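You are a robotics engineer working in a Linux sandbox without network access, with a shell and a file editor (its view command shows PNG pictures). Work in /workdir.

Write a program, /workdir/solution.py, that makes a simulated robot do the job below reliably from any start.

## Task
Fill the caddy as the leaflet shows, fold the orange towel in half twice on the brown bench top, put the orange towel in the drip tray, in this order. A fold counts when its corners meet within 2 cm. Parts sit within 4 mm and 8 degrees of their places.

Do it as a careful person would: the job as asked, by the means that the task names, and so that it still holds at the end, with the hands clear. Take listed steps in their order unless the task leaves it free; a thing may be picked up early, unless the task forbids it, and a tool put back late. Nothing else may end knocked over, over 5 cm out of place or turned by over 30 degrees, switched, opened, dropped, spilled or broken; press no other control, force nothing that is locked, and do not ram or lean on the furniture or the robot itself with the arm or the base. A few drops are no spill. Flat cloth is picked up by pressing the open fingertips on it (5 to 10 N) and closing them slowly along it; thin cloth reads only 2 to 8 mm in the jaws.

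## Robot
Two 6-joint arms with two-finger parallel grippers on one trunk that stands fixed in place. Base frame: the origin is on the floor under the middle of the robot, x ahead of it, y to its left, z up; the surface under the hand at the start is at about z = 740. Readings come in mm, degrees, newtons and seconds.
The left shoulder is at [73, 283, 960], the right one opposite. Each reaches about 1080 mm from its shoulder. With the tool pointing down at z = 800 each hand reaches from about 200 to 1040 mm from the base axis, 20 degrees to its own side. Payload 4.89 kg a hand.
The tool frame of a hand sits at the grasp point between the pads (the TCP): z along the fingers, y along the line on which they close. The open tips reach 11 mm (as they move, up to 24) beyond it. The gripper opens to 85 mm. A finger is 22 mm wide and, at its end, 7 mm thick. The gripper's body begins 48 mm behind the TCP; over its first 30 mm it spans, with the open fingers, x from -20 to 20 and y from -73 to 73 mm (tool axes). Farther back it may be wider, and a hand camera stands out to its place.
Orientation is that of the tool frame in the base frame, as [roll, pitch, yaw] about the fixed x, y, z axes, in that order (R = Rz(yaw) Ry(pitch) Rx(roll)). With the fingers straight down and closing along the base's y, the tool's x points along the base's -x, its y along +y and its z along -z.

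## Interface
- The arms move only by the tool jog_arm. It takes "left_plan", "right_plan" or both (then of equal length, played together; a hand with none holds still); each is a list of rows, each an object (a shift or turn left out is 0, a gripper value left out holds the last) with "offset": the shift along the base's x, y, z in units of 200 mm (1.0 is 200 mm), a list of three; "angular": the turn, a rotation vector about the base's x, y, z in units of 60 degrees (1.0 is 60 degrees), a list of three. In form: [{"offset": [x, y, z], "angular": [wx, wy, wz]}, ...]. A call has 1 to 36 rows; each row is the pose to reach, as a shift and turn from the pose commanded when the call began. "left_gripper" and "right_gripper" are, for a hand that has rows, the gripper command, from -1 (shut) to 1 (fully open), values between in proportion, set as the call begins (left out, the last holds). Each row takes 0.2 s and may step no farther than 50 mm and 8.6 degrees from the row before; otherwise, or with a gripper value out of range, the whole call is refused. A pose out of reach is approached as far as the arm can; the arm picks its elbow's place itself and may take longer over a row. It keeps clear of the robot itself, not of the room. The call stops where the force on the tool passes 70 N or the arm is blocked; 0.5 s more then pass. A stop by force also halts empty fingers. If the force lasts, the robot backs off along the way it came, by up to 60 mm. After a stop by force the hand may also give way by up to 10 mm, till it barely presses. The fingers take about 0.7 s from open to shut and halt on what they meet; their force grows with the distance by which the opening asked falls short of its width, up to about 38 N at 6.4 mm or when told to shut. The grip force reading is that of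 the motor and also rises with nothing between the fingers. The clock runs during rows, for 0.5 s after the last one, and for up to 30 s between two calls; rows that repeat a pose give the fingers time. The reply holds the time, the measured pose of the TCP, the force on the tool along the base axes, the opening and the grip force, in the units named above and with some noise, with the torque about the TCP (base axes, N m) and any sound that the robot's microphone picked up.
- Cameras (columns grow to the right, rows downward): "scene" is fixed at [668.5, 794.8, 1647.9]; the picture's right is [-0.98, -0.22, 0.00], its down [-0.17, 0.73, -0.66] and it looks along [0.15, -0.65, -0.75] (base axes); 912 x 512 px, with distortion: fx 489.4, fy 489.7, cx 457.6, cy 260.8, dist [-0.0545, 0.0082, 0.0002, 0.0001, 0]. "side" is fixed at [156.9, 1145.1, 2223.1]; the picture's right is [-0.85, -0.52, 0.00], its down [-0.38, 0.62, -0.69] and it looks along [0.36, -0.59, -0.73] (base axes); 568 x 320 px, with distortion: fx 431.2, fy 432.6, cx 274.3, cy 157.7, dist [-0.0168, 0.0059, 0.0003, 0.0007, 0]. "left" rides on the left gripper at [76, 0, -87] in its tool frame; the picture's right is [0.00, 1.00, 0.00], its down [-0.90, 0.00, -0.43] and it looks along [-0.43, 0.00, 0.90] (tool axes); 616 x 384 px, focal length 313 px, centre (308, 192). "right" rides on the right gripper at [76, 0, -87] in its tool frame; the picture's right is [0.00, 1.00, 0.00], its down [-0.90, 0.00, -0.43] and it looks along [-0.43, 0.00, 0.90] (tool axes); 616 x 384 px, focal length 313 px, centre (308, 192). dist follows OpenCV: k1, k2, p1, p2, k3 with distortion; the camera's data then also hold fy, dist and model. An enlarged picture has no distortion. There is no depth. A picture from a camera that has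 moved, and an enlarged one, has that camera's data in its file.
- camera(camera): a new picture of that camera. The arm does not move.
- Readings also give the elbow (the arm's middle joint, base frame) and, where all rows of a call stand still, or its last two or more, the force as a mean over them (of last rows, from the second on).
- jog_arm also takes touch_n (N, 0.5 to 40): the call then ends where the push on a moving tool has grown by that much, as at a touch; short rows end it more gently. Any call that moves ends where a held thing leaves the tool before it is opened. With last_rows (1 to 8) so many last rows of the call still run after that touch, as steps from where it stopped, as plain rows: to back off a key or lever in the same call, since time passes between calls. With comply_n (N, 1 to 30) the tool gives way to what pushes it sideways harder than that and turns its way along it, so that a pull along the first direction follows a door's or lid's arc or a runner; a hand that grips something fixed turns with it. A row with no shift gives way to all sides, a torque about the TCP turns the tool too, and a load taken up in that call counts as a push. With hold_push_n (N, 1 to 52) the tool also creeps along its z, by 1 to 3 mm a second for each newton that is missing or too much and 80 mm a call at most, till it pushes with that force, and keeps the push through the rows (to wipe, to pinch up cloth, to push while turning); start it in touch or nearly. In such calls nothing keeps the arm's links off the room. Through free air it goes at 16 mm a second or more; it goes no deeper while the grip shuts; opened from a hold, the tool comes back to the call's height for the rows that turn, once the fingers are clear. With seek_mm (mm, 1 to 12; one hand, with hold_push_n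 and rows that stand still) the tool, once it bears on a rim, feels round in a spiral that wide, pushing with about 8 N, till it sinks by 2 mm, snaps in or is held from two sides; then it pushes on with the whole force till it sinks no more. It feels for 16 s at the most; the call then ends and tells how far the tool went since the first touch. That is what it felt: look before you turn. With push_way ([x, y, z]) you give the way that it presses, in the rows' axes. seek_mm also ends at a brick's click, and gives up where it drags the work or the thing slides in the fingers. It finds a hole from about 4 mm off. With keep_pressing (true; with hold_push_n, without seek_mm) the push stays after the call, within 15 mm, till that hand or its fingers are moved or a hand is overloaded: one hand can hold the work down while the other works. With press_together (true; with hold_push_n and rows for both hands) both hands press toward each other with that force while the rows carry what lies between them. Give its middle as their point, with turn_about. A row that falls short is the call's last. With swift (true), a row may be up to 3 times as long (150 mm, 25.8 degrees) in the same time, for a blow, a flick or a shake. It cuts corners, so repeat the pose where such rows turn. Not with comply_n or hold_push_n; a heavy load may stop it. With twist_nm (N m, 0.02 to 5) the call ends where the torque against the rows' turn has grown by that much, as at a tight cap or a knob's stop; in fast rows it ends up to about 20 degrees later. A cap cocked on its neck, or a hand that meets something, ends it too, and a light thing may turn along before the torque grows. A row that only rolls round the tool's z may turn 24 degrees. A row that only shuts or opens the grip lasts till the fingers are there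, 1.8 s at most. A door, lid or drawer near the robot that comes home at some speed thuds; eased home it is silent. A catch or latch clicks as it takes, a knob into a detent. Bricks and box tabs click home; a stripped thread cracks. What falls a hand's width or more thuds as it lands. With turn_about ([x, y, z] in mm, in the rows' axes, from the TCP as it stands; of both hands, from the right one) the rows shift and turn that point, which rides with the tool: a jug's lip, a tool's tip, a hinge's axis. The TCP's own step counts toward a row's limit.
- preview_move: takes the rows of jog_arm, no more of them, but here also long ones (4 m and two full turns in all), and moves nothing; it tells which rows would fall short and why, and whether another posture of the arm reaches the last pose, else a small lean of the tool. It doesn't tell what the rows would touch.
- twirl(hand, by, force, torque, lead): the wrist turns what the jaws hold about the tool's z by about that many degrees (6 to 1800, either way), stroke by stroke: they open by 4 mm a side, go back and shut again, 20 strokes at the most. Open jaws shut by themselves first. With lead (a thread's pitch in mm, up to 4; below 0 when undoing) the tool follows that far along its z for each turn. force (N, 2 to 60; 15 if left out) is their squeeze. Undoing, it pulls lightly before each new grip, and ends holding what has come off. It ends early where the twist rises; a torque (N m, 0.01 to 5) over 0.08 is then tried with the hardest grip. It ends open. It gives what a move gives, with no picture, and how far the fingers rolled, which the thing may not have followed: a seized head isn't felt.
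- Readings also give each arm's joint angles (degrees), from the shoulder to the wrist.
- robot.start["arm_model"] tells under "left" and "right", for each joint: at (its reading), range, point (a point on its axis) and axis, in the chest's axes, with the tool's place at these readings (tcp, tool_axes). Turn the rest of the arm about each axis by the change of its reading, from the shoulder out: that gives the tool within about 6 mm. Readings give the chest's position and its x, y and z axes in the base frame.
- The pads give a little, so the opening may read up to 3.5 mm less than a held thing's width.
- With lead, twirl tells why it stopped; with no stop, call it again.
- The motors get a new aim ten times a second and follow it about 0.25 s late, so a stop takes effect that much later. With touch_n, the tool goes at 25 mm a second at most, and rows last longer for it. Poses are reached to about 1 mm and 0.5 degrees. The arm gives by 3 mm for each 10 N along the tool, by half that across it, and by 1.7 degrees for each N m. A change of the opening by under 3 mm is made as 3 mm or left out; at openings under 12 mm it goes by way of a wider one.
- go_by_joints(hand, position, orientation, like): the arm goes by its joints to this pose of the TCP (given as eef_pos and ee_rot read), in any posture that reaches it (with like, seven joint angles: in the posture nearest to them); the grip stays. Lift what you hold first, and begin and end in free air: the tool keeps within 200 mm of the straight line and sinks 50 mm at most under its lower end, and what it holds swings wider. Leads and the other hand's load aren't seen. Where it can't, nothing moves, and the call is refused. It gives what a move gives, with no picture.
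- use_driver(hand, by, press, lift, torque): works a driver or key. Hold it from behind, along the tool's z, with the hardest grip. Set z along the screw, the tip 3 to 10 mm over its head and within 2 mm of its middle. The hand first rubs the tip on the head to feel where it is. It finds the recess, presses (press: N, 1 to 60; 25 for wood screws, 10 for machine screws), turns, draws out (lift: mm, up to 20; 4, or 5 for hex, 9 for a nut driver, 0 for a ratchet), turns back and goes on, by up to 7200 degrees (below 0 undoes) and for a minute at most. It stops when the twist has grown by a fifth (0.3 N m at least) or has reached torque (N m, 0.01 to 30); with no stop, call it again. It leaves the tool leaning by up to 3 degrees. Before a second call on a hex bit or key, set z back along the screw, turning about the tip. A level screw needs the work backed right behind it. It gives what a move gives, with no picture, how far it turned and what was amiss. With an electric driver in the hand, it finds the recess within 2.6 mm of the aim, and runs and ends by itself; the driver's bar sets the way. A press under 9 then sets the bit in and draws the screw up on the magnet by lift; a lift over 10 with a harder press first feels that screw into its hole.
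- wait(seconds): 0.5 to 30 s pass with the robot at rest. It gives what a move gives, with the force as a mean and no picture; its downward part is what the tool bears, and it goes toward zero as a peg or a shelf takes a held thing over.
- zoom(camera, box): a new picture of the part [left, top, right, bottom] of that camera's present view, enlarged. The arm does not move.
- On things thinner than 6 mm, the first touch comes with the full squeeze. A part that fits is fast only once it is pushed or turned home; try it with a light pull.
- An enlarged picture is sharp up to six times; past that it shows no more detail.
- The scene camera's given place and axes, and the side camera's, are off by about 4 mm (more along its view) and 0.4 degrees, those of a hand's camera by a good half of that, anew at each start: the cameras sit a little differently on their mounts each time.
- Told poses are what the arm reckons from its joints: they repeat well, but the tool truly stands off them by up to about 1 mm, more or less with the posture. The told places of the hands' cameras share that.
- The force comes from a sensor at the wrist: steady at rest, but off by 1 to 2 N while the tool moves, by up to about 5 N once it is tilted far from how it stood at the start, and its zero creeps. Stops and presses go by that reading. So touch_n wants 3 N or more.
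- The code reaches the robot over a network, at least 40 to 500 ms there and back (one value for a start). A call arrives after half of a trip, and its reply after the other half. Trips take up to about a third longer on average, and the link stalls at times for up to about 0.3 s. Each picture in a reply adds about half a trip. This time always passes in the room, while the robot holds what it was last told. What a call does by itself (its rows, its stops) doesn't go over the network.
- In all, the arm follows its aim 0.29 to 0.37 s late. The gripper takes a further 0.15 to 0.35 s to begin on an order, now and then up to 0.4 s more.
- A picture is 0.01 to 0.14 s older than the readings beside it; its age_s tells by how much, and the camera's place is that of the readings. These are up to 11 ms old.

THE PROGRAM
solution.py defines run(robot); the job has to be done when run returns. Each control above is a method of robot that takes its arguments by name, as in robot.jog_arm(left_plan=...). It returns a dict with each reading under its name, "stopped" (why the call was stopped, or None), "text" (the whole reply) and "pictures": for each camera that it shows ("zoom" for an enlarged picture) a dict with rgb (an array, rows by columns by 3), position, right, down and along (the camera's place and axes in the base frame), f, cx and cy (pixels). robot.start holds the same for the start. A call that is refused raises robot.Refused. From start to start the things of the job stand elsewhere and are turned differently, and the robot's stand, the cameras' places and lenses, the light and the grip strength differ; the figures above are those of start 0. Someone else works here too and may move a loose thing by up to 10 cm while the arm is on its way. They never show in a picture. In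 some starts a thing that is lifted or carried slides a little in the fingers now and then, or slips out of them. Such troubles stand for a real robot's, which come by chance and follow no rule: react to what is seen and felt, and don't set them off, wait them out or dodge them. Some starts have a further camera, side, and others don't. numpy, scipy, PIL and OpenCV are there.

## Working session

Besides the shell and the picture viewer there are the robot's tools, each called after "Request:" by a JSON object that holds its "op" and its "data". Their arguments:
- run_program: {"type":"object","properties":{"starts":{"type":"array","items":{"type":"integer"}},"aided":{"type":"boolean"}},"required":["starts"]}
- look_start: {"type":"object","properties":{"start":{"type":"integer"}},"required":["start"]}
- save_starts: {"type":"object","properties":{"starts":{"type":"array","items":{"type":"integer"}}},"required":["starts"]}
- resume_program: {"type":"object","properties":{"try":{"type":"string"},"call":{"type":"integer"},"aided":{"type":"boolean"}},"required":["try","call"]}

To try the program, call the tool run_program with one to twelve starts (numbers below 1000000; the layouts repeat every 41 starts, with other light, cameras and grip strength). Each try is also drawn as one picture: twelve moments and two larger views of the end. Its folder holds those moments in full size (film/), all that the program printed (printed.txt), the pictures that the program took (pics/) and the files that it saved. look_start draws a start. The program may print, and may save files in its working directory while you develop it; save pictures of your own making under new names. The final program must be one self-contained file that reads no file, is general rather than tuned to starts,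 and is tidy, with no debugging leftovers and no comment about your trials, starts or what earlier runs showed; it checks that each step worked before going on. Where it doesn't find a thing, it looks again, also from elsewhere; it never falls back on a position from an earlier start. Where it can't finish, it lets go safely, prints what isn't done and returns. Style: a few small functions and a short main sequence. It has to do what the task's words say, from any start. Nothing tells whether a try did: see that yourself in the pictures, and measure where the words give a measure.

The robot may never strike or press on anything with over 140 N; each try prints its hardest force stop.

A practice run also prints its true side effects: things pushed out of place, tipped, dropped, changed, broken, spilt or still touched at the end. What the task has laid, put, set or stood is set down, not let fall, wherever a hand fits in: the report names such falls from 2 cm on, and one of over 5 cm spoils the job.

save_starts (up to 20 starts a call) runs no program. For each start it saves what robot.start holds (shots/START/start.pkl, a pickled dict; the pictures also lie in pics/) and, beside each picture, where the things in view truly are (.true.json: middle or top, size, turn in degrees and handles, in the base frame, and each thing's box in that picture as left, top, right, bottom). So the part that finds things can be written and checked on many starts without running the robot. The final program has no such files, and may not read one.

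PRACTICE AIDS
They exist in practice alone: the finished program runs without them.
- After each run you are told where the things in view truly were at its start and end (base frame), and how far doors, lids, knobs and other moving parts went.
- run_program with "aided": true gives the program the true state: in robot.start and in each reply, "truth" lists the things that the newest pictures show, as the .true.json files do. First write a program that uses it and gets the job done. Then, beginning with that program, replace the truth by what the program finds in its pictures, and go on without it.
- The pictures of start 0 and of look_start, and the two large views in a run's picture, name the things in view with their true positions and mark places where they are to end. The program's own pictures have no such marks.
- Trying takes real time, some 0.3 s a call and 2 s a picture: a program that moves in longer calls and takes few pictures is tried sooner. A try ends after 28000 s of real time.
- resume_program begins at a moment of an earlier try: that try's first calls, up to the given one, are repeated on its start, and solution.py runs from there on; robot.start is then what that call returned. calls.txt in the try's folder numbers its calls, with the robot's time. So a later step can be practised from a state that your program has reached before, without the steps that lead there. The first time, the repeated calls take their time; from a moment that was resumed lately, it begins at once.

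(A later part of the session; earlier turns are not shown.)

```bash
cd /workdir; cat src/c_caddy.py
```

```text
# ---------------------------------------------------------------- finding the caddy and its parts

SURE, LIKELY = 0.58, 0.85
POCKET_LEVEL = (CADDY_TOP + POCKET_FLOOR) / 2
CLEAR_OF_FINGERS = [124, 0, 492, 229]


def overlook(middle, height):
    """The pose from which a hand's camera sees the bench around a point."""
    lean = np.clip((middle[0] - 820) / 12, 0, 25)
    return tips_at([middle[0] + 48 - height * (0.25 + lean / 55), middle[1], BENCH + height], 0, lean)


def pocket_place(caddy, part):
    return np.array([*placed(caddy, part.pocket.offset), caddy[2]])


def find_caddy(arms, seated, last=None):
    middles = [(730, 370), (730, 520), (730, 200), (880, 370), (730, 0)]
    for middle in middles if last is None else [last[:2]] + middles:
        eye = arms.look(LEFT, overlook(middle, 240), grip=85)
        place, unlike = search(eye, caddy_with(seated), middle, (110, 130))
        if unlike < SURE:
            return place
    raise Trouble("the caddy was not found")


def floor_under(part, xy, caddy):
    if np.linalg.norm(xy - pocket_place(caddy, part)[:2]) < 10:
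        return POCKET_FLOOR
    return CADDY_TOP if (np.abs(local(caddy, xy)) < (85, 140)).all() else BENCH


def find_parts(arms, parts, caddy, lifted):
    """(part, place, floor) of the loose parts in sight, looking round until the first of them is among these.

    If that one has been lifted before, the caddy's top is searched too."""
    middles = (940, 370), caddy[:2], (900, 170), (900, 540), (720, 170), (720, 540)
    areas, best = [(middle, (170, 250), BENCH) for middle in middles], {}
    if lifted:
        areas.insert(1, (caddy[:2], (85, 140), CADDY_TOP))
    for middle, half, level in areas:
        eye = arms.look(LEFT, overlook(middle, 320), CLEAR_OF_FINGERS, grip=85)
        for part in parts:
            if part.name in best and best[part.name][0] < SURE:
                continue
            place, unlike = search(eye, part, middle, half, level)
            floor = floor_under(part, place[:2], caddy)
            if floor != level:
                place, unlike = search(eye, part, place[:2], (15, 15), floor)
            if unlike < best.get(part.name, [LIKELY])[0]:
                best[part.name] = unlike, (part, place, floor)
        if best.get(parts[0].name, [np.inf])[0] < SURE:
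            break
    if parts[0].name not in best:
        raise Trouble(f"the {parts[0].name} was not found standing anywhere")
    return [best[part.name][1] for part in parts if part.name in best]


def pocket_middle(eye, part, place):
    """The xy of the middle of a part's pocket, or None unless it shows whole and empty near that place."""
    view, grid = eye.plan(place, (36, 36), POCKET_LEVEL, 0.4)
    red = view @ [1, -0.5, -0.5]
    _, blobs = cv2.connectedComponents((red > 0.4 * np.median(red[80:101, 80:101])).astype("u1"))
    blob = blobs == blobs[90, 90]
    whole = 0.65 < blob.sum() * 0.4 ** 2 / cv2.contourArea(outline(part.pocket).astype("f4")) < 1.1
    return grid[blob].mean(0) if whole and blobs[90, 90] else None


def calibrate(arms, caddy):
    """Work out how the left camera sits on its mount, from several views of the pockets."""
    views = ((-25, 0, 140), 0, 0), ((0, 190, 250), -90, 22), ((-10, 0, 280), 0, 0), ((0, 20, 250), 90, -10)
    sightings = []
    for shift, heading, lean in views:
        arms.go(LEFT, tips_at(np.add([*caddy[:2], BENCH], shift), heading, lean), rest=1)
        picture = arms.picture(LEFT)
        eye = Eye(picture)
        middles = {part.pocket.offset: pocket_middle(eye, part, pocket_place(caddy, part)) for part in PARTS}
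        seen = [(picture, offset, eye.pixel(xy, POCKET_LEVEL)) for offset, xy in middles.items() if xy is not None]
        if len(seen) < 4:
            return False
        sightings += seen

    def errors(values):
        misses = [Eye(picture, values[:6]).point(pixel, POCKET_LEVEL) - placed(values[6:], offset)
                  for picture, offset, pixel in sightings]
        return np.r_[np.ravel(misses) / 0.3, values[:3] / 2.5, values[3:6] / 0.25]

    result = least_squares(errors, np.r_[np.zeros(6), caddy], loss="soft_l1")
    if result.fun.std() > 2:
        return False
    arms.correction[LEFT] = result.x[:6]
    return True


# ---------------------------------------------------------------- planning a part's move

# heading: of the hand against the part. height: of the fingertips over the part's foot.
Grasp = namedtuple("Grasp", "heading lean width opening height")
HOVER = UP * 75


def grasp_pose(grasp, place, floor):
    """The hand's pose when it holds a part that stands at a place."""
    return tips_at([*place[:2], floor + grasp.height], place[2] + grasp.heading, grasp.lean, opening=grasp.width)


def hand_points(pose, opening):
    """Points on the fingers and the camera."""
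    profile = [(0, 7, 11), (8, 14, 11), (38, 14, 11), (48, 33, 14), (70, 40, 20)]
    fingers = [(x * breadth, side * (opening / 2 + y * thickness), tip_reach(opening) - height)
               for height, thickness, breadth in profile for x, y, side in product((-1, 0, 1), (0, 1), (-1, 1))]
    return pose[0] + pose[1].apply(fingers + list(product((62, 98), (-15, 15), [-80])))


def gaps(points, things):
    """How far points lie beside and above each solid layer of the things, given as (thing, place, floor)."""
    beside, above = [], []
    for thing, place, floor in things:
        for layer in thing.layers[:3]:
            half, rounding = (0, layer.shape / 2) if np.isscalar(layer.shape) else (np.divide(layer.shape, 2), 0)
            outside = np.maximum(np.abs(local(place, points[..., :2]) - layer.offset) - half, 0)
            beside.append(np.linalg.norm(outside, axis=-1) - rounding)
            above.append(points[..., 2] - floor - layer.high)
    return np.array(beside), np.array(above)


def choose_grasp(part, ends, others):
    """The grasp with most room at both ends, given as (place, floor), leaning no more than the reach demands.

    The first of the others is the caddy, which is in the way only of a grasp on the bench."""
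    shape, options, yaw = part.layers[part.hold[0]].shape, [], ends[0][0][2]
    if np.isscalar(shape):
        sides = [(heading - yaw, shape) for heading in range(-105, 106, 15)]
    else:
        sides = [(0, shape[1]), (90, shape[0]), (-90, shape[0]), (180, shape[1])]
    for (heading, width), lean, spare in product(sides, range(0, 40, 5), (16, 9)):
        grasp = Grasp(heading, lean, width, width + spare, part.hold[1] + 8 * np.sin(np.radians(lean)))
        poses = [grasp_pose(grasp, *end) for end in ends]
        turns = [abs(wrap(place[2] + heading)) for place, _ in ends]
        if max(turns) < 140 and all(in_reach(LEFT, shifted(*stop)) for stop in product(poses, (0, HOVER))):
            room = min(np.maximum(*gaps(hand_points(pose, grasp.opening), others[floor > BENCH:])).min(initial=12)
                       for pose, (_, floor) in zip(poses, ends))
            options.append((lean / 4 + turns[0] / 60 + (16 - spare) / 2 + width / 10 - room, grasp))
    if not options:
        raise Trouble(f"the {part.name} is out of reach")
    return min(options)[1]


def choose_route(part, grasp, place, goal, caddy, others):
    """Poses that carry a part low over the bench and the caddy, round tall things rather than over them."""
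    detours = [[]] + [[(x, y)] for x, y in product((-30, 120), (-190, -65, 65, 190))]
    detours += [[(120, y), (-30, y)] for y in (-190, 190)]
    foot, routes = np.vstack([outline(part.layers[0]), [0, 0]]), []
    for detour in detours:
        corners = np.array([place[:2], *[placed(caddy, corner) for corner in detour], goal[:2]])
        way = np.r_[0, np.linalg.norm(np.diff(corners, axis=0), axis=1).cumsum()] + np.arange(len(corners)) / 1000
        marks = np.linspace(0, way[-1], int(way[-1] / 16) + 2)
        stops = np.c_[np.interp(marks, way, corners[:, 0]), np.interp(marks, way, corners[:, 1]),
                      np.linspace(place[2], goal[2], len(marks))]
        points = np.array([np.vstack([hand_points(grasp_pose(grasp, stop, 0), grasp.width),
                                      np.c_[placed(stop, foot), np.zeros(len(foot))]]) for stop in stops])
        beside, above = gaps(points, others)
        levels = maximum_filter1d(np.where(beside < 10, -above, BENCH).max(axis=(0, 2), initial=BENCH), 3) + 11
        routes.append((((levels - BENCH) ** 2).sum(), [grasp_pose(grasp, *stop) for stop in zip(stops, levels)]))
    return min(routes, key=lambda route: route[0])[1]


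# ---------------------------------------------------------------- filling the caddy

TAPS = [(0, 0), (1.8, 0), (-1.8, 0), (0.9, 1.6), (-0.9, -1.6), (-0.9, 1.6), (0.9, -1.6),
        (3.6, 0), (-3.6, 0), (5.4, 0), (-5.4, 0), (2.7, 1.6), (-2.7, -1.6), (-2.7, 1.6), (2.7, -1.6)]


def turned_near(part, place, yaw):
    """The same place, with the one of the part's equivalent yaws that is nearest to a given one."""
    return np.array([*place[:2], yaw + (wrap(place[2] - yaw, part.period) if part.period else 0)])


def close_up(arms, part, grasp, place, floor):
    """An enlarged picture of a place from just above, with the hand turned as for the grasp."""
    position, rotation = shifted(grasp_pose(grasp, place, floor), HOVER)
    height = max(layer.high for layer in part.layers)
    ray = rotation.inv().apply([*place[:2], floor + height / 2] - position) - [76, 0, -87]
    scale = 313 / (ray @ [-0.43, 0, 0.9])
    middle = np.array([308, 192]) + scale * np.array([ray[1], ray @ [-0.9, 0, -0.43]])
    half = np.array([1.6, 1]) * scale * (radius(part) + height / 4 + 12)
    box = np.clip(np.r_[middle - half, middle + half], 0, [616, 384] * 2)
    return arms.look(LEFT, (position, rotation), [int(side) for side in box], grip=max(grasp.opening, 60))


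def inspect(arms, part, grasp, place, floor):
    """The exact place of a part that is expected at a place, or None if it is not there."""
    found, unlike = search(close_up(arms, part, grasp, place, floor), part, place[:2], (12, 12), floor)
    return turned_near(part, found, place[2]) if unlike < LIKELY else None


def holds(arms, grasp):
    return abs(arms.opening(LEFT) - grasp.width) < 5


def release(arms, grasp):
    arms.stay([LEFT], 3, grip=grasp.width + 9)
    arms.go(LEFT, shifted(arms.pose(LEFT), HOVER))


def take(arms, part, grasp, ends, others):
    """Look closely at a part and close the fingers on it; returns the grasp and the part's exact place."""
    place, floor = ends[0]
    for _ in range(3):
        expected, place = place, inspect(arms, part, grasp, place, floor)
        if place is None:
            raise Slip(f"the {part.name} is not where it was seen")
        if (np.abs(place - expected) < (5, 5, 12)).all():
            break
        grasp = choose_grasp(part, [(place, floor), ends[1]], others)
    pose = grasp_pose(grasp, place, floor)
    above = max(layer.high for layer in part.layers) - grasp.height + 10
    arms.go(LEFT, shifted(pose, UP * above), grip=grasp.opening, rest=2)
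    if arms.go(LEFT, pose, step=8, touch_n=8, rest=1) or arms.pose(LEFT)[0][2] < pose[0][2] + 3:
        arms.stay([LEFT], grip=0)
        if holds(arms, grasp):
            return grasp, place
    release(arms, grasp)
    raise Slip(f"the fingers did not close on the {part.name}")


def touch_down(arms, pose, clearance):
    """Lower the held part toward a pose till it touches; returns how far above the pose that is."""
    arms.go(LEFT, shifted(pose, UP * clearance), rest=1)
    arms.go(LEFT, shifted(pose, -UP * 7), step=2, touch_n=4)
    return arms.pose(LEFT)[0][2] - pose[0][2]


def insert(arms, grasp, goal, tolerance):
    """Lower the held part into its pocket, tapping round if it stops on the rim; True if it reaches the bottom."""
    bottom, axes, height = grasp_pose(grasp, goal, POCKET_FLOOR), about("z", goal[2] + grasp.heading), 0
    for miss in TAPS:
        height = touch_down(arms, shifted(bottom, axes.apply([*miss, 0])), max(height, 5) + 8)
        if abs(height) < tolerance or not holds(arms, grasp):
            return holds(arms, grasp)
        arms.go(LEFT, shifted(arms.pose(LEFT), UP * 9))
    return False


def confirm(arms, part, grasp, pocket, held_at):
    """True if a part is seen to sit in its pocket.

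    It was midway between the fingers, so its place in the picture also tells the camera's sideways error."""
    seen = inspect(arms, part, grasp, pocket, POCKET_FLOOR)
    if seen is None or np.hypot(*(seen - pocket)[:2]) > 3 or abs(seen[2] - pocket[2]) > 6.5:
        return False
    arms.correction[LEFT][0] -= 0.7 * (seen - held_at[0])[:2] @ held_at[1].apply([0, 1, 0])[:2]
    return True


def stow(arms, part, caddy, spots):
    """One try at moving a part into its pocket; True if it is felt to go home and is then seen to sit there.

    A part that does not go home, or lies on the caddy, is stood on the last of the spots where it was taken from."""
    number, pocket = PARTS.index(part), pocket_place(caddy, part)
    (_, place, floor), *loose = find_parts(arms, PARTS[number:], caddy, bool(spots))
    others = [(caddy_with([]), caddy, BENCH), *loose]
    others += [(other, pocket_place(caddy, other), POCKET_FLOOR) for other in PARTS[:number]]
    fresh, home = floor == BENCH or not spots, False
    ends = (turned_near(part, place, pocket[2]), floor), (pocket, POCKET_FLOOR) if fresh else (spots[-1], BENCH)
    grasp = choose_grasp(part, ends, others)
    if fresh:
        middle = pocket_middle(close_up(arms, part, grasp, pocket, POCKET_FLOOR), part, pocket)
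        if middle is None:
            return False
        pocket[:2] = middle
    grasp, place = take(arms, part, grasp, ends, others)
    if fresh:
        spots.append(place)
        carried = arms.go(LEFT, *choose_route(part, grasp, place, pocket, caddy, others), step=20)
        home, place = carried and insert(arms, grasp, pocket, 1.8 if len(spots) < 4 else 4.5), pocket
    if not home and holds(arms, grasp):
        if arms.go(LEFT, *choose_route(part, grasp, place, spots[-1], caddy, others), step=20):
            touch_down(arms, grasp_pose(grasp, spots[-1], BENCH), 11)
    held_at = arms.pose(LEFT)
    release(arms, grasp)
    return home and confirm(arms, part, grasp, pocket, held_at)


def seat(arms, part, caddy, seated):
    """Try till a part sits in its pocket; returns where the caddy then is."""
    spots = []
    for _ in range(9):
        caddy = find_caddy(arms, seated, caddy)
        with suppress(Slip):
            if stow(arms, part, caddy, spots):
                return caddy
    raise Trouble(f"the {part.name} is not seen to sit in its pocket")


def fill_caddy(arms):
    """Seat the parts in the order of the leaflet; returns what could not be done."""
    caddy, seated, undone = find_caddy(arms, []), [], []
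    if not calibrate(arms, caddy):
        calibrate(arms, find_caddy(arms, []))
    for part in PARTS:
        try:
            caddy = seat(arms, part, caddy, seated)
            seated.append(part)
        except Trouble as trouble:
            undone.append(str(trouble))
            let_go(arms)
    arms.go(LEFT, overlook(caddy[:2], 300))
    return undone
```

```bash
cd /workdir; cat src/d_towel.py src/e_main.py
```

```text
# ---------------------------------------------------------------- seeing the towel and the tray

# sides: the short and the long one. top: the level of the upper face. fill: least share of its box in its colour.
Shape = namedtuple("Shape", "sides top fill", defaults=[0.8])
FLAT, STRIP, STACK = Shape((300, 422), BENCH + 5), Shape((154, 426), BENCH + 11), Shape((157, 206), BENCH + 23)
TRAY = Shape((230, 290), BENCH + 25, 0.3)
TRAY_FLOOR = BENCH + 4

# corners: near right, far right, far left, near left. size: along and across the yaw. fill: share of its box.
Patch = namedtuple("Patch", "corners place size fill")


def orange(hues):
    return (hues[..., 0] > 0.38) & (hues[..., 1] < -0.25)


def green(hues):
    return hues[..., 0] < -0.15


def patch(eye, colour, middle, z, half=(330, 380), bridge=23):
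    """The largest patch of a colour on the level z within an area, or None."""
    view, grid = eye.plan((*middle, 0), half, z)
    mask = colour(tones(cv2.GaussianBlur(view, (0, 0), 1))).astype("u1")
    mask = cv2.morphologyEx(mask, cv2.MORPH_CLOSE, np.ones((bridge, bridge)))
    contours = cv2.findContours(mask, cv2.RETR_EXTERNAL, cv2.CHAIN_APPROX_NONE)[0]
    contour = max(contours, key=cv2.contourArea, default=None)
    if contour is None or cv2.contourArea(contour) < 6000:
        return None
    rim = grid[contour[:, 0, 1], contour[:, 0, 0]]
    centre, _, yaw = cv2.minAreaRect(rim.astype("f4"))
    place = np.array([*centre, wrap(yaw, 90)])
    own = local(place, rim)
    size = np.ptp(own, axis=0)
    corners = []
    for side in np.array([[-1, -1], [1, -1], [1, 1], [-1, 1]]):
        near = np.linalg.norm(own - own[(own @ side).argmax()], axis=1) < 30
        corners.append(side * np.percentile(own[near] * side, 75, axis=0))
    return Patch(placed(place, corners), place, size, cv2.contourArea(contour) / size.prod())


def matches(seen, shape, tolerance=18):
    return seen is not None and seen.fill > shape.fill and np.abs(np.sort(seen.size) - shape.sides).max() < tolerance


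def lookout(arms, middle):
    """A picture of the bench around a point, from the left hand standing beside it."""
    return arms.look(LEFT, tips_at([middle[0], middle[1] + 200, BENCH + 340], -90, 10), [68, 0, 548, 384], grip=85)


def front_edge(arms):
    """The x of the bench's front edge."""
    view, grid = lookout(arms, (780, 0)).plan((600, 0, 0), (90, 150), BENCH)
    blueness = cv2.GaussianBlur(np.median(tones(view)[..., 1], axis=1), (1, 5), 0).ravel()
    return grid[np.gradient(blueness).argmin(), 0, 0]


def find_towel(arms):
    """The shape and the patch of the towel on the bench; corners that do not meet spoil its outline."""
    for middle in (780, 0), (780, -130), (700, 100), (820, -60):
        eye = lookout(arms, middle)
        for shape in FLAT, STRIP, STACK:
            towel = patch(eye, orange, middle, shape.top)
            if matches(towel, shape, 40 if shape is FLAT else 18):
                return shape, towel
    raise Trouble("the towel is not seen to lie on the bench flat or neatly folded")


def find_end(arms, shape, expected, depth=330):
    """The place of the middle of the towel's end that points at the robot."""
    for shift in (0, 0), (60, -80):
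        towel = patch(lookout(arms, np.add(expected[:2], shift)), orange, expected[:2], shape.top, (depth, 250))
        if towel is not None:
            along = local(towel.place, towel.corners[[0, 3]])[:, 0].min()
            return np.array([*placed(towel.place, (along, 0)), towel.place[2]])
    raise Slip("the towel's end is not where it should be")


def find_tray(arms):
    """The tray's place and the patch of the towel in or beside it, if any."""
    middles = [(810, -400), (810, -550), (700, -300), (950, -300)]
    for _ in range(6):
        middle = middles.pop(0)
        eye = arms.look(RIGHT, overlook(middle, 380), grip=85)
        tray = patch(eye, green, middle, TRAY.top)
        if matches(tray, TRAY, 10):
            return tray.place, patch(eye, orange, tray.place[:2], STACK.top, (200, 180))
        if tray is not None:
            middles.insert(0, tray.place[:2] - (20, 0))
        if not middles:
            break
    raise Trouble("the drip tray was not found")


def follow_tray(arms, place):
    """The tray's place anew if the left hand sees that it has been moved."""
    tray = patch(lookout(arms, (780, -30)), green, place[:2], (BENCH + TRAY.top) / 2, bridge=61)
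    return tray.place if matches(tray, TRAY, 50) and np.hypot(*(tray.place - place)[:2]) > 15 else place


# ---------------------------------------------------------------- handling cloth

RIGHT_AT_REST = tips_at((560, -420, 980), -20, 10)
WORK_LINE = -60
CLOTH_GIVE = 2.5


def press(arms, poses, opening, force):
    """Set open fingertips on the cloth at {hand: pose} and push down."""
    arms.move({hand: shifted(pose, UP * 50) for hand, pose in poses.items()}, grip=opening)
    arms.move({hand: shifted(pose, UP * 4) for hand, pose in poses.items()}, rest=1)
    arms.stay(poses, 8, hold_push_n=force)


def withdraw(arms, hands, shift):
    arms.move({hand: shifted(arms.pose(hand), shift) for hand in hands}, step=15)


def slide(arms, shape, spots, way):
    """Push the towel along a way of places under open fingertips, set on it at {hand: distance along its yaw}."""
    def hands(place, z):
        return {hand: tips_at([*placed(place, (along, 0)), z], place[2], opening=85) for hand, along in spots.items()}

    arms.move(hands(way[0], BENCH + 130))
    press(arms, hands(way[0], shape.top), 85, 5)
    level = np.mean([arms.pose(hand)[0][2] for hand in spots]) - tip_reach(85)
    arms.move(*[hands(place, level) for place in way[1:]], hold_push_n=5)
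    withdraw(arms, spots, UP * 70)
    arms.go(RIGHT, RIGHT_AT_REST)


def both_hands(place, z, span, lean=0, opening=0):
    """Poses of the hands a span apart across a place, closing along its yaw."""
    return {hand: tips_at([*placed(place, (0, side * span / 2)), z], place[2], lean, -90 * side, opening)
            for hand, side in ((LEFT, 1), (RIGHT, -1))}


def holding(x, y, height, lean, heading=0):
    """The right hand's pose with one finger under the cloth and the other on it."""
    return {RIGHT: tips_at([x, y, BENCH + height], heading, lean, -90)}


def holding_along(x, y, way):
    """Such poses for stops given as (distance ahead of x, height, lean, heading)."""
    return [holding(x + ahead, y, *rest) for ahead, *rest in way]


def carry(arms, *stations, **options):
    if not arms.move(*stations, **options):
        raise Slip("the towel slipped or caught on something")


def take_end(arms, shape, edge, aside):
    """Slide the towel's near end out over the bench's edge and grip it by its faces.

    Returns the fingertips' x and y, and how far onto the cloth they reach."""
    goal = np.array([edge - 23, WORK_LINE, 0])
    for tolerance in 4, 4, 6, 8:
        end = find_end(arms, shape, goal)
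        if (np.abs(end - goal) < (tolerance, 25, tolerance)).all():
            break
        beyond = goal + (CLOTH_GIVE * np.sign(goal[0] - end[0]), 0, 0)
        slide(arms, shape, {RIGHT: 85}, np.linspace(end, beyond, 2 + int(np.linalg.norm(beyond - end) / 8)))
    else:
        raise Slip("the towel could not be slid to the bench's edge")
    x, y, thickness = edge - 1.5, end[1] + aside, shape.top - BENCH
    height, opening = thickness / 2 + 1.5, thickness + 47
    approach = holding(x - 60, y, height + 110, 35), holding(x - 55, y, height, 73)
    arms.move(*approach, grip=opening)
    arms.move(holding(x, y, height, 73), step=10, rest=1)
    arms.stay([RIGHT], grip=0)
    if not 0.33 < arms.opening(RIGHT) / thickness < 0.65:
        arms.stay([RIGHT], 3, grip=opening)
        arms.move(*approach[::-1], step=15)
        raise Slip("the fingers did not get all layers of the towel")
    return x, y, x - end[0]


def let_go(arms):
    """Set down on the bench whatever a hand still holds, and bring the hands clear."""
    over, down = {}, {}
    for hand in arms.shut:
        position, rotation = arms.pose(hand)
        upright = Rotation.align_vectors([-UP], [rotation.apply(UP)])[0] * rotation
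        x, y = np.clip(position[0], 720, 880), position[1]
        over[hand] = np.array([x, y, max(position[2], BENCH + 80)]), upright
        down[hand] = np.array([x, y, BENCH + 35]), upright
    if over:
        arms.move(over, step=25)
        arms.move(down, touch_n=4)
        arms.stay(down, 3, grip=70)
        withdraw(arms, down, UP * 120)
    arms.go(RIGHT, RIGHT_AT_REST)


# ---------------------------------------------------------------- folding the towel and putting it away

def smooth(arms, towel):
    """Draw the near corners toward the robot, each by as much as its end of the towel is rucked up."""
    widths = np.linalg.norm(towel.corners[[1, 2]] - towel.corners[[0, 3]], axis=1)
    back, poses, pulls = about("z", towel.place[2]).apply([-1, 0, 0]), {}, {}
    for hand, corner, width, side in zip((RIGHT, LEFT), towel.corners[[0, 3]], widths, (-1, 1)):
        spot = placed((*corner, towel.place[2]), (25, -25 * side))
        poses[hand] = tips_at([*spot, FLAT.top], towel.place[2], 0, -90 * side, 10)
        pulls[hand] = back * (FLAT.sides[0] - width + 11)
    arms.move({hand: shifted(pose, UP * 140) for hand, pose in poses.items()})
    press(arms, poses, 10, 4)
    arms.move({hand: shifted(arms.pose(hand), pull) for hand, pull in pulls.items()}, step=5, hold_push_n=4)
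    withdraw(arms, poses, UP * 60)
    arms.go(RIGHT, RIGHT_AT_REST)


def first_fold(arms, edge):
    """Lift the towel by the middles of its ends and lay it down doubled, drawing it over the bench's edge.

    The opened fingers leave outward over the fold, stroking the pinches flat."""
    corners = find_towel(arms)[1].corners
    if np.linalg.norm(corners[[1, 2]] - corners[[0, 3]], axis=1).min() < FLAT.sides[0] - 12:
        raise Slip("the towel is still rucked up")
    right, left = corners[:2].mean(0), corners[2:].mean(0)
    place = np.array([*(left + right) / 2, np.degrees(np.arctan2(right[0] - left[0], left[1] - right[1])) - 0.4])
    span, hands, opening = np.linalg.norm(left - right) - 32, (LEFT, RIGHT), 38
    arms.move(both_hands(place, BENCH + 140, span))
    press(arms, both_hands(place, FLAT.top, span, opening=opening), opening, 7)
    arms.stay(hands, 4, grip=0, hold_push_n=7)
    if not all(3 < arms.opening(hand) < 7.8 for hand in hands):
        arms.stay(hands, 3, grip=opening)
        withdraw(arms, hands, UP * 60)
        raise Slip("the fingers did not get a clean pinch of the towel")
    stops = (-68, 150, -30), (-68, 105, -30), (35, 85, -30), (145, 12, -35), (172, 16, -28), (180, 70, -22)
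    way = [both_hands((edge + ahead, -10, 0), BENCH + height, span, lean) for ahead, height, lean in stops]
    carry(arms, both_hands(place, BENCH + 150, span), *way[:2], step=22, rest=2)
    carry(arms, *way[2:4], step=22)
    arms.stay(hands, 3, grip=20)
    arms.move(*way[4:], step=12)


def turn_strip(arms, strip, edge):
    """Turn the doubled towel under both hands, till one end points at the robot and the open side lies to the right.

    The hands go a little beyond the goal and come back, which evens out the two layers."""
    start, goal = strip.place - (0, 0, 90), np.array([edge - 27 + strip.size[1] / 2, WORK_LINE, 0])
    beyond = goal + (20, -20, 0)
    way = [start + (beyond - start) * (min(1.5 * share, 1), share ** 3, share) for share in np.linspace(0, 1, 25)]
    slide(arms, STRIP, {LEFT: -115, RIGHT: 105}, [*way, *np.linspace(beyond, goal, 5)[1:]])


def second_fold(arms, edge):
    """Hang the doubled towel up by one end, trail it out on the bench and bring that end back over the other.

    Drawing it in over the bench's edge keeps its two layers together."""
    aside = -5
    x, y, depth = take_end(arms, STRIP, edge, aside)
    free = STRIP.sides[1] - depth
    rise = [(0, 60, 50), (-25, 210, 20), (-45, free + 3, 0, 10)]
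    lower = [(-45, 205, 0, 10)]
    trail = [(15, 195, 0, 10), (155, 200, 0, 3), (free - 84, 185, 8)]
    for way in rise, lower, trail:
        carry(arms, *holding_along(x, y, way), step=25, rest=3)
    x, y = find_end(arms, STRIP, (edge - 23, WORK_LINE), 193)[:2] + (depth - 7, aside - 4)
    carry(arms, *holding_along(x, y, [(160, 175, 15), (68, 115, 40), (12, 55, 58), (0, 27, 72)]), step=25, rest=1)
    arms.stay([RIGHT], 3, grip=18)
    withdraw(arms, [RIGHT], [-depth - 30, 0, 8])
    arms.move(holding(x - 70, y, 150, 35))


def fold_towel(arms, edge):
    """Fold the towel twice, going by the shape that each step is seen to leave."""
    for _ in range(8):
        shape, towel = find_towel(arms)
        if shape is STACK:
            return
        with suppress(Slip):
            if shape is FLAT:
                smooth(arms, towel)
                first_fold(arms, edge)
            elif towel.size[0] < towel.size[1]:
                turn_strip(arms, towel, edge)
            else:
                second_fold(arms, edge)
        let_go(arms)
    raise Trouble("the towel did not come to lie folded twice")


def over_tray(tray, aside, along, height, least_lean):
    """The holding pose over a point of the tray, leaning no more than the reach demands."""
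    for lean in range(least_lean, 61, 3):
        station = holding(*placed(tray, (along, aside)), TRAY_FLOOR - BENCH + height, lean, tray[2])
        if in_reach(RIGHT, station[RIGHT]):
            return station
    raise Trouble("the drip tray is out of reach")


def carry_to_tray(arms, tray, edge):
    """Lift the folded towel by its open end, lay it in the tray with its fold first and draw it straight."""
    aside = -15
    lay = [(125, 235, 30), (125, 185, 30), (65, 160, 32), (5, 110, 42), (-30, 65, 55), (-45, 34, 60)]
    x, y, depth = take_end(arms, STACK, edge, aside)
    rise = holding_along(x, y, [(10, 60, 52), (95, 160, 35), (155, 235, 25)])
    carry(arms, *rise, over_tray(tray, aside, *lay[0]), step=35)
    tray = follow_tray(arms, tray)
    carry(arms, *[over_tray(tray, aside, *stop) for stop in lay], step=18, rest=1)
    carry(arms, over_tray(tray, aside, -64, 36, 60), step=10, rest=1)
    arms.stay([RIGHT], 3, grip=28)
    withdraw(arms, [RIGHT], arms.pose(RIGHT)[1].apply(UP) * (-depth - 20))
    withdraw(arms, [RIGHT], UP * 100)


def put_in_tray(arms, edge):
    for _ in range(4):
        tray, towel = find_tray(arms)
        arms.go(RIGHT, RIGHT_AT_REST)
        if towel is not None and (np.abs(local(tray, towel.corners)) < np.flip(TRAY.sides) / 2 + 10).all():
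            if matches(towel, STACK):
                return
            raise Trouble("the towel lies in the drip tray, but is no longer neatly folded")
        if find_towel(arms)[0] is not STACK:
            fold_towel(arms, edge)
        with suppress(Slip):
            carry_to_tray(arms, tray, edge)
        let_go(arms)
    raise Trouble("the towel is not seen to lie in the drip tray")


def run(robot):
    arms = Arms(robot)
    step, undone = "filling the caddy", []
    try:
        undone += fill_caddy(arms)
        step = "folding the towel"
        let_go(arms)
        edge = front_edge(arms)
        fold_towel(arms, edge)
        step = "putting the towel in the drip tray"
        put_in_tray(arms, edge)
    except Trouble as trouble:
        undone.append(f"{step} and what follows ({trouble})")
        with suppress(Trouble):
            let_go(arms)
    print("Not done: " + "; ".join(undone) if undone else "The caddy is filled and the folded towel lies in the tray.")
```

Request:
{"op": "run_program", "data": {"starts": [369,371,373,375,377,379]}}

```text
start 369: the program ran to its end; ended at 536 s after 244 calls; force stops 0; side effects: none; picture: runs/123_start369/film.png
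truly, at the start (base frame, mm): mains filter middle [948.0, 212.0, 767.0], turned -92.0 degrees; grease tub middle [856.0, 494.0, 759.0], turned -75.0 degrees; blanking cap middle [892.0, 255.0, 750.0], turned -63.0 degrees; door catch middle [957.0, 272.0, 754.0], turned -80.0 degrees; sealed bearing middle [873.0, 339.0, 747.0], turned -87.0 degrees; thermostat middle [926.0, 515.0, 755.0], turned -87.0 degrees; tape reel middle [983.0, 448.0, 748.0], turned -86.0 degrees; motor brush middle [933.0, 344.0, 754.0], turned -79.0 degrees; orange towel middle [805.0, -15.0, 744.0], its own corners [[671.0, -225.0, 743.0], [944.0, -225.0, 743.0], [953.0, 192.0, 743.0], [657.0, 194.0, 744.0]], 99% lying open; brown bench top top [960.0, 0.0, 740.0], turned -90.0 degrees; drip top [861.0, -369.0, 744.0], turned -89.0 degrees; spares caddy middle [710.0, 370.0, 748.0], turned -90.0 degrees
truly, at the end (base frame, mm): mains filter middle [757.0, 468.0, 777.0], turned -90.0 degrees; grease tub middle [759.0, 402.0, 768.0], turned -91.0 degrees; blanking cap middle [758.0, 338.0, 760.0], turned -63.0 degrees; door catch middle [757.0, 273.0, 764.0], turned -90.0 degrees; sealed bearing middle [680.0, 468.0, 757.0], turned -88.0 degrees; thermostat middle [680.0, 402.0, 765.0], turned -90.0 degrees; tape reel middle [680.0, 338.0, 758.0], turned -86.0 degrees; motor brush middle [680.0, 272.0, 764.0], turned -90.0 degrees; orange towel middle [869.0, -375.0, 755.0], its own corners [[773.0, -444.0, 747.0], [766.0, -442.0, 752.0], [766.0, -441.0, 759.0], [777.0, -446.0, 765.0]], 27% lying open; brown bench top top [960.0, 0.0, 740.0], turned -90.0 degrees; drip top [861.0, -369.0, 744.0], turned -89.0 degrees; drip tray middle [861.0, -369.0, 752.0], turned -89.0 degrees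; spares caddy middle [710.0, 370.0, 748.0], turned -90.0 degrees
The caddy is filled and the folded towel lies in the tray.

start 371: the program ran to its end; ended at 549 s after 242 calls; force stops 0; side effects: none; picture: runs/123_start371/film.png
truly, at the start (base frame, mm): mains filter middle [871.0, 218.0, 767.0], turned -57.0 degrees; grease tub middle [856.0, 482.0, 759.0], turned -77.0 degrees; blanking cap middle [942.0, 262.0, 750.0], turned -57.0 degrees; door catch middle [1003.0, 261.0, 754.0], turned -66.0 degrees; sealed bearing middle [852.0, 337.0, 747.0], turned -75.0 degrees; thermostat middle [1011.0, 439.0, 755.0], turned -83.0 degrees; tape reel middle [931.0, 340.0, 748.0], turned -81.0 degrees; motor brush middle [896.0, 409.0, 754.0], turned -99.0 degrees; orange towel middle [805.0, -15.0, 744.0], its own corners [[671.0, -225.0, 743.0], [944.0, -225.0, 743.0], [953.0, 192.0, 743.0], [657.0, 194.0, 744.0]], 99% lying open; brown bench top top [960.0, 0.0, 740.0], turned -90.0 degrees; drip top [850.0, -425.0, 744.0], turned -69.0 degrees; spares caddy middle [710.0, 370.0, 748.0], turned -90.0 degrees; drip tray middle [850.0, -425.0, 752.0], turned -69.0 degrees
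truly, at the end (base frame, mm): mains filter middle [759.0, 468.0, 777.0], turned -90.0 degrees; grease tub middle [759.0, 403.0, 768.0], turned -90.0 degrees; blanking cap middle [757.0, 338.0, 760.0], turned -57.0 degrees; door catch middle [759.0, 272.0, 764.0], turned -91.0 degrees; sealed bearing middle [680.0, 468.0, 757.0], turned -75.0 degrees; thermostat middle [680.0, 403.0, 765.0], turned -88.0 degrees; tape reel middle [680.0, 338.0, 758.0], turned -81.0 degrees; motor brush middle [680.0, 273.0, 764.0], turned -90.0 degrees; orange towel middle [863.0, -430.0, 755.0], its own corners [[791.0, -524.0, 747.0], [789.0, -528.0, 753.0], [788.0, -527.0, 759.0], [799.0, -527.0, 766.0]], 27% lying open; brown bench top top [960.0, 0.0, 740.0], turned -90.0 degrees; drip top [850.0, -425.0, 744.0], turned -69.0 degrees; drip tray middle [850.0, -425.0, 752.0], turned -69.0 degrees; spares caddy middle [710.0, 370.0, 748.0], turned -90.0 degrees
The caddy is filled and the folded towel lies in the tray.

start 373: the program ran to its end; ended at 501 s after 244 calls; force stops 0; side effects: none; picture: runs/123_start373/film.png
truly, at the start (base frame, mm): mains filter middle [936.0, 238.0, 767.0], turned -91.0 degrees; grease tub middle [864.0, 482.0, 759.0], turned -101.0 degrees; blanking cap middle [866.0, 253.0, 750.0], turned -61.0 degrees; door catch middle [966.0, 295.0, 754.0], turned -83.0 degrees; sealed bearing middle [841.0, 338.0, 747.0], turned -80.0 degrees; thermostat middle [924.0, 496.0, 755.0], turned -91.0 degrees; tape reel middle [945.0, 386.0, 748.0], turned -63.0 degrees; motor brush middle [873.0, 420.0, 754.0], turned -85.0 degrees; orange towel middle [805.0, -15.0, 744.0], its own corners [[671.0, -225.0, 743.0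], [944.0, -225.0, 743.0], [953.0, 192.0, 743.0], [657.0, 194.0, 744.0]], 99% lying open; brown bench top top [960.0, 0.0, 740.0], turned -90.0 degrees; drip top [890.0, -401.0, 744.0], turned -64.0 degrees; spares caddy middle [710.0, 370.0, 748.0], turned -90.0 degrees
truly, at the end (base frame, mm): mains filter middle [758.0, 467.0, 777.0], turned -90.0 degrees; grease tub middle [758.0, 402.0, 768.0], turned -90.0 degrees; blanking cap middle [757.0, 338.0, 760.0], turned -61.0 degrees; door catch middle [758.0, 273.0, 764.0], turned -90.0 degrees; sealed bearing middle [680.0, 467.0, 757.0], turned -79.0 degrees; thermostat middle [680.0, 402.0, 765.0], turned -90.0 degrees; tape reel middle [681.0, 338.0, 758.0], turned -61.0 degrees; motor brush middle [680.0, 273.0, 764.0], turned -90.0 degrees; orange towel middle [906.0, -406.0, 755.0], its own corners [[846.0, -510.0, 747.0], [838.0, -512.0, 752.0], [838.0, -507.0, 759.0], [852.0, -507.0, 766.0]], 27% lying open; brown bench top top [960.0, 0.0, 740.0], turned -90.0 degrees; drip top [890.0, -401.0, 744.0], turned -64.0 degrees; spares caddy middle [710.0, 370.0, 748.0], turned -90.0 degrees; drip tray middle [890.0, -401.0, 752.0], turned -64.0 degrees
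The caddy is filled and the folded towel lies in the tray.

start 375: the program ran to its end; ended at 544 s after 251 calls; force stops 0; side effects: none; picture: runs/123_start375/film.png
truly, at the start (base frame, mm): mains filter middle [953.0, 240.0, 767.0], turned -86.0 degrees; grease tub middle [858.0, 524.0, 759.0], turned -100.0 degrees; blanking cap middle [855.0, 265.0, 750.0], turned -56.0 degrees; door catch middle [961.0, 319.0, 754.0], turned -106.0 degrees; sealed bearing middle [844.0, 357.0, 747.0], turned -83.0 degrees; thermostat middle [937.0, 534.0, 755.0], turned -95.0 degrees; tape reel middle [919.0, 437.0, 748.0], turned -85.0 degrees; motor brush middle [897.0, 368.0, 754.0], turned -87.0 degrees; orange towel middle [805.0, -15.0, 744.0], its own corners [[671.0, -225.0, 743.0], [944.0, -225.0, 743.0], [953.0, 192.0, 743.0], [657.0, 194.0, 744.0]], 99% lying open; brown bench top top [960.0, 0.0, 740.0], turned -90.0 degrees; drip top [768.0, -381.0, 744.0], turned -96.0 degrees; spares caddy middle [710.0, 370.0, 748.0], turned -90.0 degrees; drip tray middle [768.0, -381.0, 752.0], turned -96.0 degrees
truly, at the end (base frame, mm): mains filter middle [758.0, 468.0, 777.0], turned -90.0 degrees; grease tub middle [757.0, 402.0, 768.0], turned -89.0 degrees; blanking cap middle [758.0, 338.0, 760.0], turned -56.0 degrees; door catch middle [758.0, 273.0, 764.0], turned -90.0 degrees; sealed bearing middle [680.0, 468.0, 757.0], turned -84.0 degrees; thermostat middle [681.0, 403.0, 765.0], turned -89.0 degrees; tape reel middle [680.0, 338.0, 758.0], turned -86.0 degrees; motor brush middle [679.0, 272.0, 764.0], turned -90.0 degrees; orange towel middle [774.0, -389.0, 755.0], its own corners [[669.0, -446.0, 747.0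], [664.0, -444.0, 753.0], [663.0, -441.0, 759.0], [675.0, -448.0, 765.0]], 26% lying open; brown bench top top [960.0, 0.0, 740.0], turned -90.0 degrees; drip top [768.0, -381.0, 744.0], turned -96.0 degrees; drip tray middle [768.0, -381.0, 752.0], turned -96.0 degrees; spares caddy middle [710.0, 370.0, 748.0], turned -90.0 degrees; leaflet middle [1103.0, 301.0, 873.0], turned -93.0 degrees
The caddy is filled and the folded towel lies in the tray.

start 377: the program ran to its end; ended at 564 s after 263 calls; force stops 0; side effects: none; picture: runs/123_start377/film.png
truly, at the start (base frame, mm): mains filter middle [976.0, 219.0, 767.0], turned -106.0 degrees; grease tub middle [868.0, 522.0, 759.0], turned -56.0 degrees; blanking cap middle [878.0, 275.0, 750.0], turned -87.0 degrees; door catch middle [932.0, 298.0, 754.0], turned -79.0 degrees; sealed bearing middle [854.0, 355.0, 747.0], turned -85.0 degrees; thermostat middle [1024.0, 514.0, 755.0], turned -110.0 degrees; tape reel middle [934.0, 428.0, 748.0], turned -99.0 degrees; motor brush middle [852.0, 450.0, 754.0], turned -103.0 degrees; orange towel middle [805.0, -15.0, 744.0], its own corners [[671.0, -225.0, 743.0], [944.0, -225.0, 743.0], [953.0, 192.0, 743.0], [657.0, 194.0, 744.0]], 99% lying open; brown bench top top [960.0, 0.0, 740.0], turned -90.0 degrees; drip top [796.0, -415.0, 744.0], turned -97.0 degrees; spares caddy middle [710.0, 370.0, 748.0], turned -90.0 degrees
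truly, at the end (base frame, mm): mains filter middle [757.0, 467.0, 777.0], turned -90.0 degrees; grease tub middle [758.0, 403.0, 768.0], turned -91.0 degrees; blanking cap middle [757.0, 336.0, 760.0], turned -86.0 degrees; door catch middle [758.0, 273.0, 764.0], turned -90.0 degrees; sealed bearing middle [680.0, 468.0, 757.0], turned -86.0 degrees; thermostat middle [679.0, 402.0, 765.0], turned -91.0 degrees; tape reel middle [679.0, 337.0, 758.0], turned -99.0 degrees; motor brush middle [679.0, 272.0, 764.0], turned -90.0 degrees; orange towel middle [809.0, -428.0, 755.0], its own corners [[703.0, -482.0, 747.0], [700.0, -483.0, 753.0], [697.0, -480.0, 758.0], [710.0, -487.0, 766.0]], 26% lying open; brown bench top top [960.0, 0.0, 740.0], turned -90.0 degrees; drip top [796.0, -415.0, 744.0], turned -97.0 degrees; drip tray middle [796.0, -415.0, 752.0], turned -97.0 degrees; spares caddy middle [710.0, 370.0, 748.0], turned -90.0 degrees; leaflet middle [1134.0, 189.0, 873.0], turned -99.0 degrees
The caddy is filled and the folded towel lies in the tray.

start 379: the program ran to its end; ended at 588 s after 286 calls; force stops 0; side effects: none; picture: runs/123_start379/film.png
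truly, at the start (base frame, mm): mains filter middle [848.0, 215.0, 767.0], turned -83.0 degrees; grease tub middle [836.0, 541.0, 759.0], turned -84.0 degrees; blanking cap middle [841.0, 268.0, 750.0], turned -47.0 degrees; door catch middle [930.0, 289.0, 754.0], turned -72.0 degrees; sealed bearing middle [862.0, 356.0, 747.0], turned -80.0 degrees; thermostat middle [1025.0, 510.0, 755.0], turned -77.0 degrees; tape reel middle [936.0, 386.0, 748.0], turned -85.0 degrees; motor brush middle [866.0, 446.0, 754.0], turned -81.0 degrees; orange towel middle [805.0, -15.0, 744.0], its own corners [[671.0, -225.0, 743.0], [944.0, -225.0, 743.0], [953.0, 192.0, 743.0], [657.0, 194.0, 744.0]], 99% lying open; brown bench top top [960.0, 0.0, 740.0], turned -90.0 degrees; drip top [780.0, -415.0, 744.0], turned -104.0 degrees; spares caddy middle [710.0, 370.0, 748.0], turned -90.0 degrees
truly, at the end (base frame, mm): mains filter middle [757.0, 467.0, 777.0], turned -89.0 degrees; grease tub middle [758.0, 402.0, 768.0], turned -90.0 degrees; blanking cap middle [758.0, 338.0, 760.0], turned -47.0 degrees; door catch middle [759.0, 272.0, 764.0], turned -90.0 degrees; sealed bearing middle [680.0, 467.0, 757.0], turned -80.0 degrees; thermostat middle [680.0, 403.0, 765.0], turned -89.0 degrees; tape reel middle [679.0, 338.0, 758.0], turned -86.0 degrees; motor brush middle [681.0, 273.0, 764.0], turned -90.0 degrees; orange towel middle [790.0, -421.0, 755.0], its own corners [[679.0, -464.0, 747.0], [675.0, -465.0, 753.0], [674.0, -463.0, 759.0], [686.0, -467.0, 766.0]], 26% lying open; brown bench top top [960.0, 0.0, 740.0], turned -90.0 degrees; drip top [780.0, -415.0, 744.0], turned -104.0 degrees; drip tray middle [780.0, -415.0, 752.0], turned -104.0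 degrees; spares caddy middle [710.0, 370.0, 748.0], turned -90.0 degrees; leaflet middle [1127.0, 250.0, 873.0], turned -78.0 degrees
The caddy is filled and the folded towel lies in the tray.
```

View /workdir/runs/123_start379/film.png

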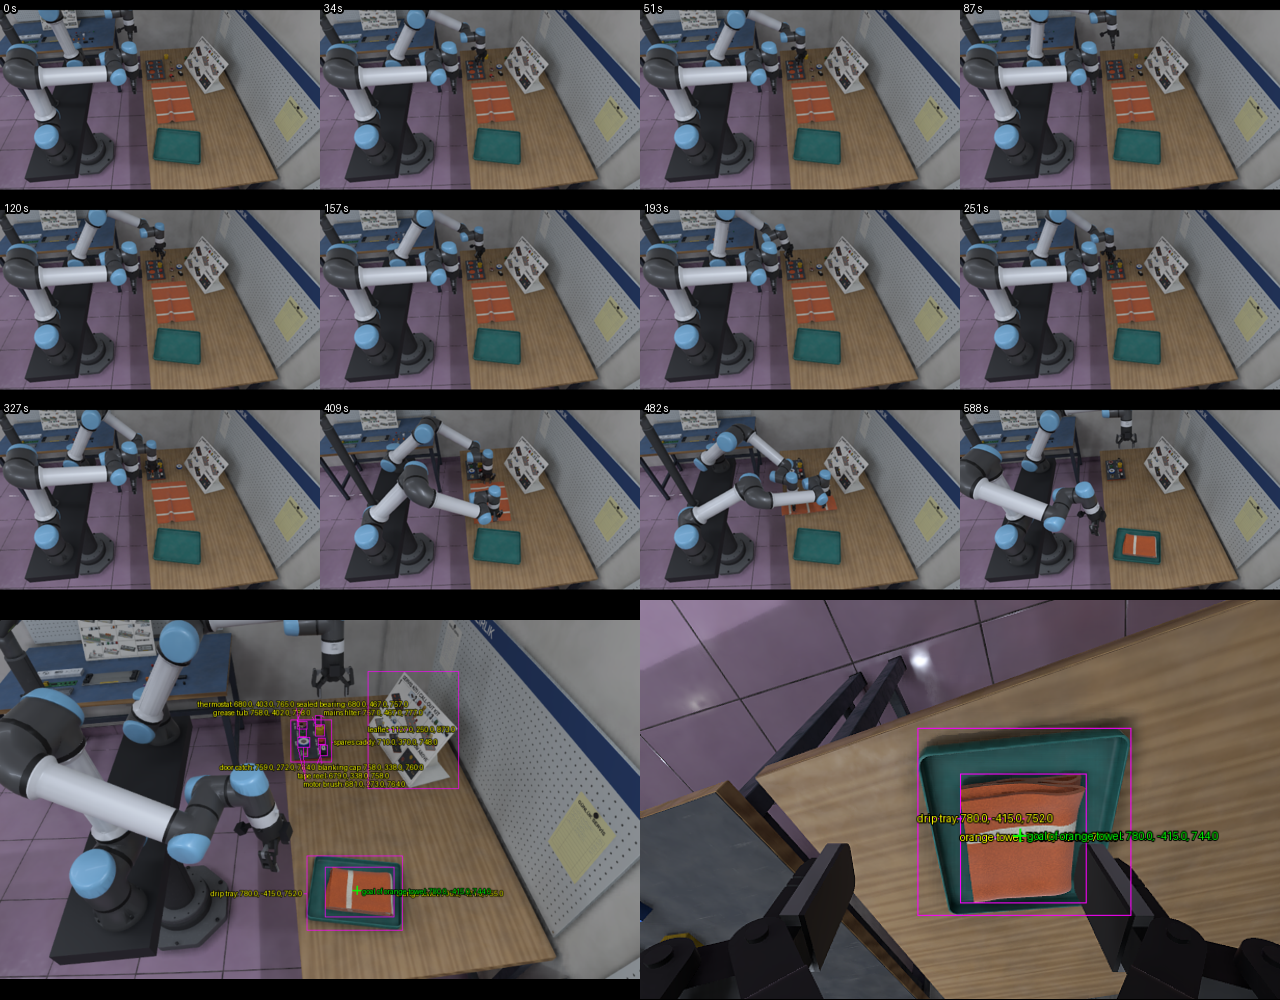

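```bash
cd /workdir; cp solution.py final_v2.py; cp -r src dev/src_v4; ls runs/123_start379; grep -c touch_n runs/123_*/calls.txt; grep -h confirm runs/122_*/log.txt | head -40
```

```text
calls.txt
film
film.png
pics
printed.txt
solution.py
runs/123_start369/calls.txt:0
runs/123_start371/calls.txt:0
runs/123_start373/calls.txt:0
runs/123_start375/calls.txt:0
runs/123_start377/calls.txt:0
runs/123_start379/calls.txt:0
confirm True -1.0
confirm True -1.4
confirm True -1.4
confirm True -1.6
confirm True -1.5
confirm True -0.65
confirm True -0.72
confirm True -1.1
confirm True -2.6
confirm True -2.8
confirm True -3.0
confirm True -3.1
confirm True -3.0
confirm True -2.4
confirm True -1.9
confirm True -2.5
confirm True -0.44
confirm True -0.37
confirm True -0.38
confirm True -0.48
confirm True -0.38
confirm True -0.65
confirm True -1.1
confirm True -0.57
confirm True -0.13
confirm True -0.07
confirm True 0.18
confirm True -0.30
confirm True 0.10
confirm True -0.02
confirm True 0.44
confirm True 0.49
```

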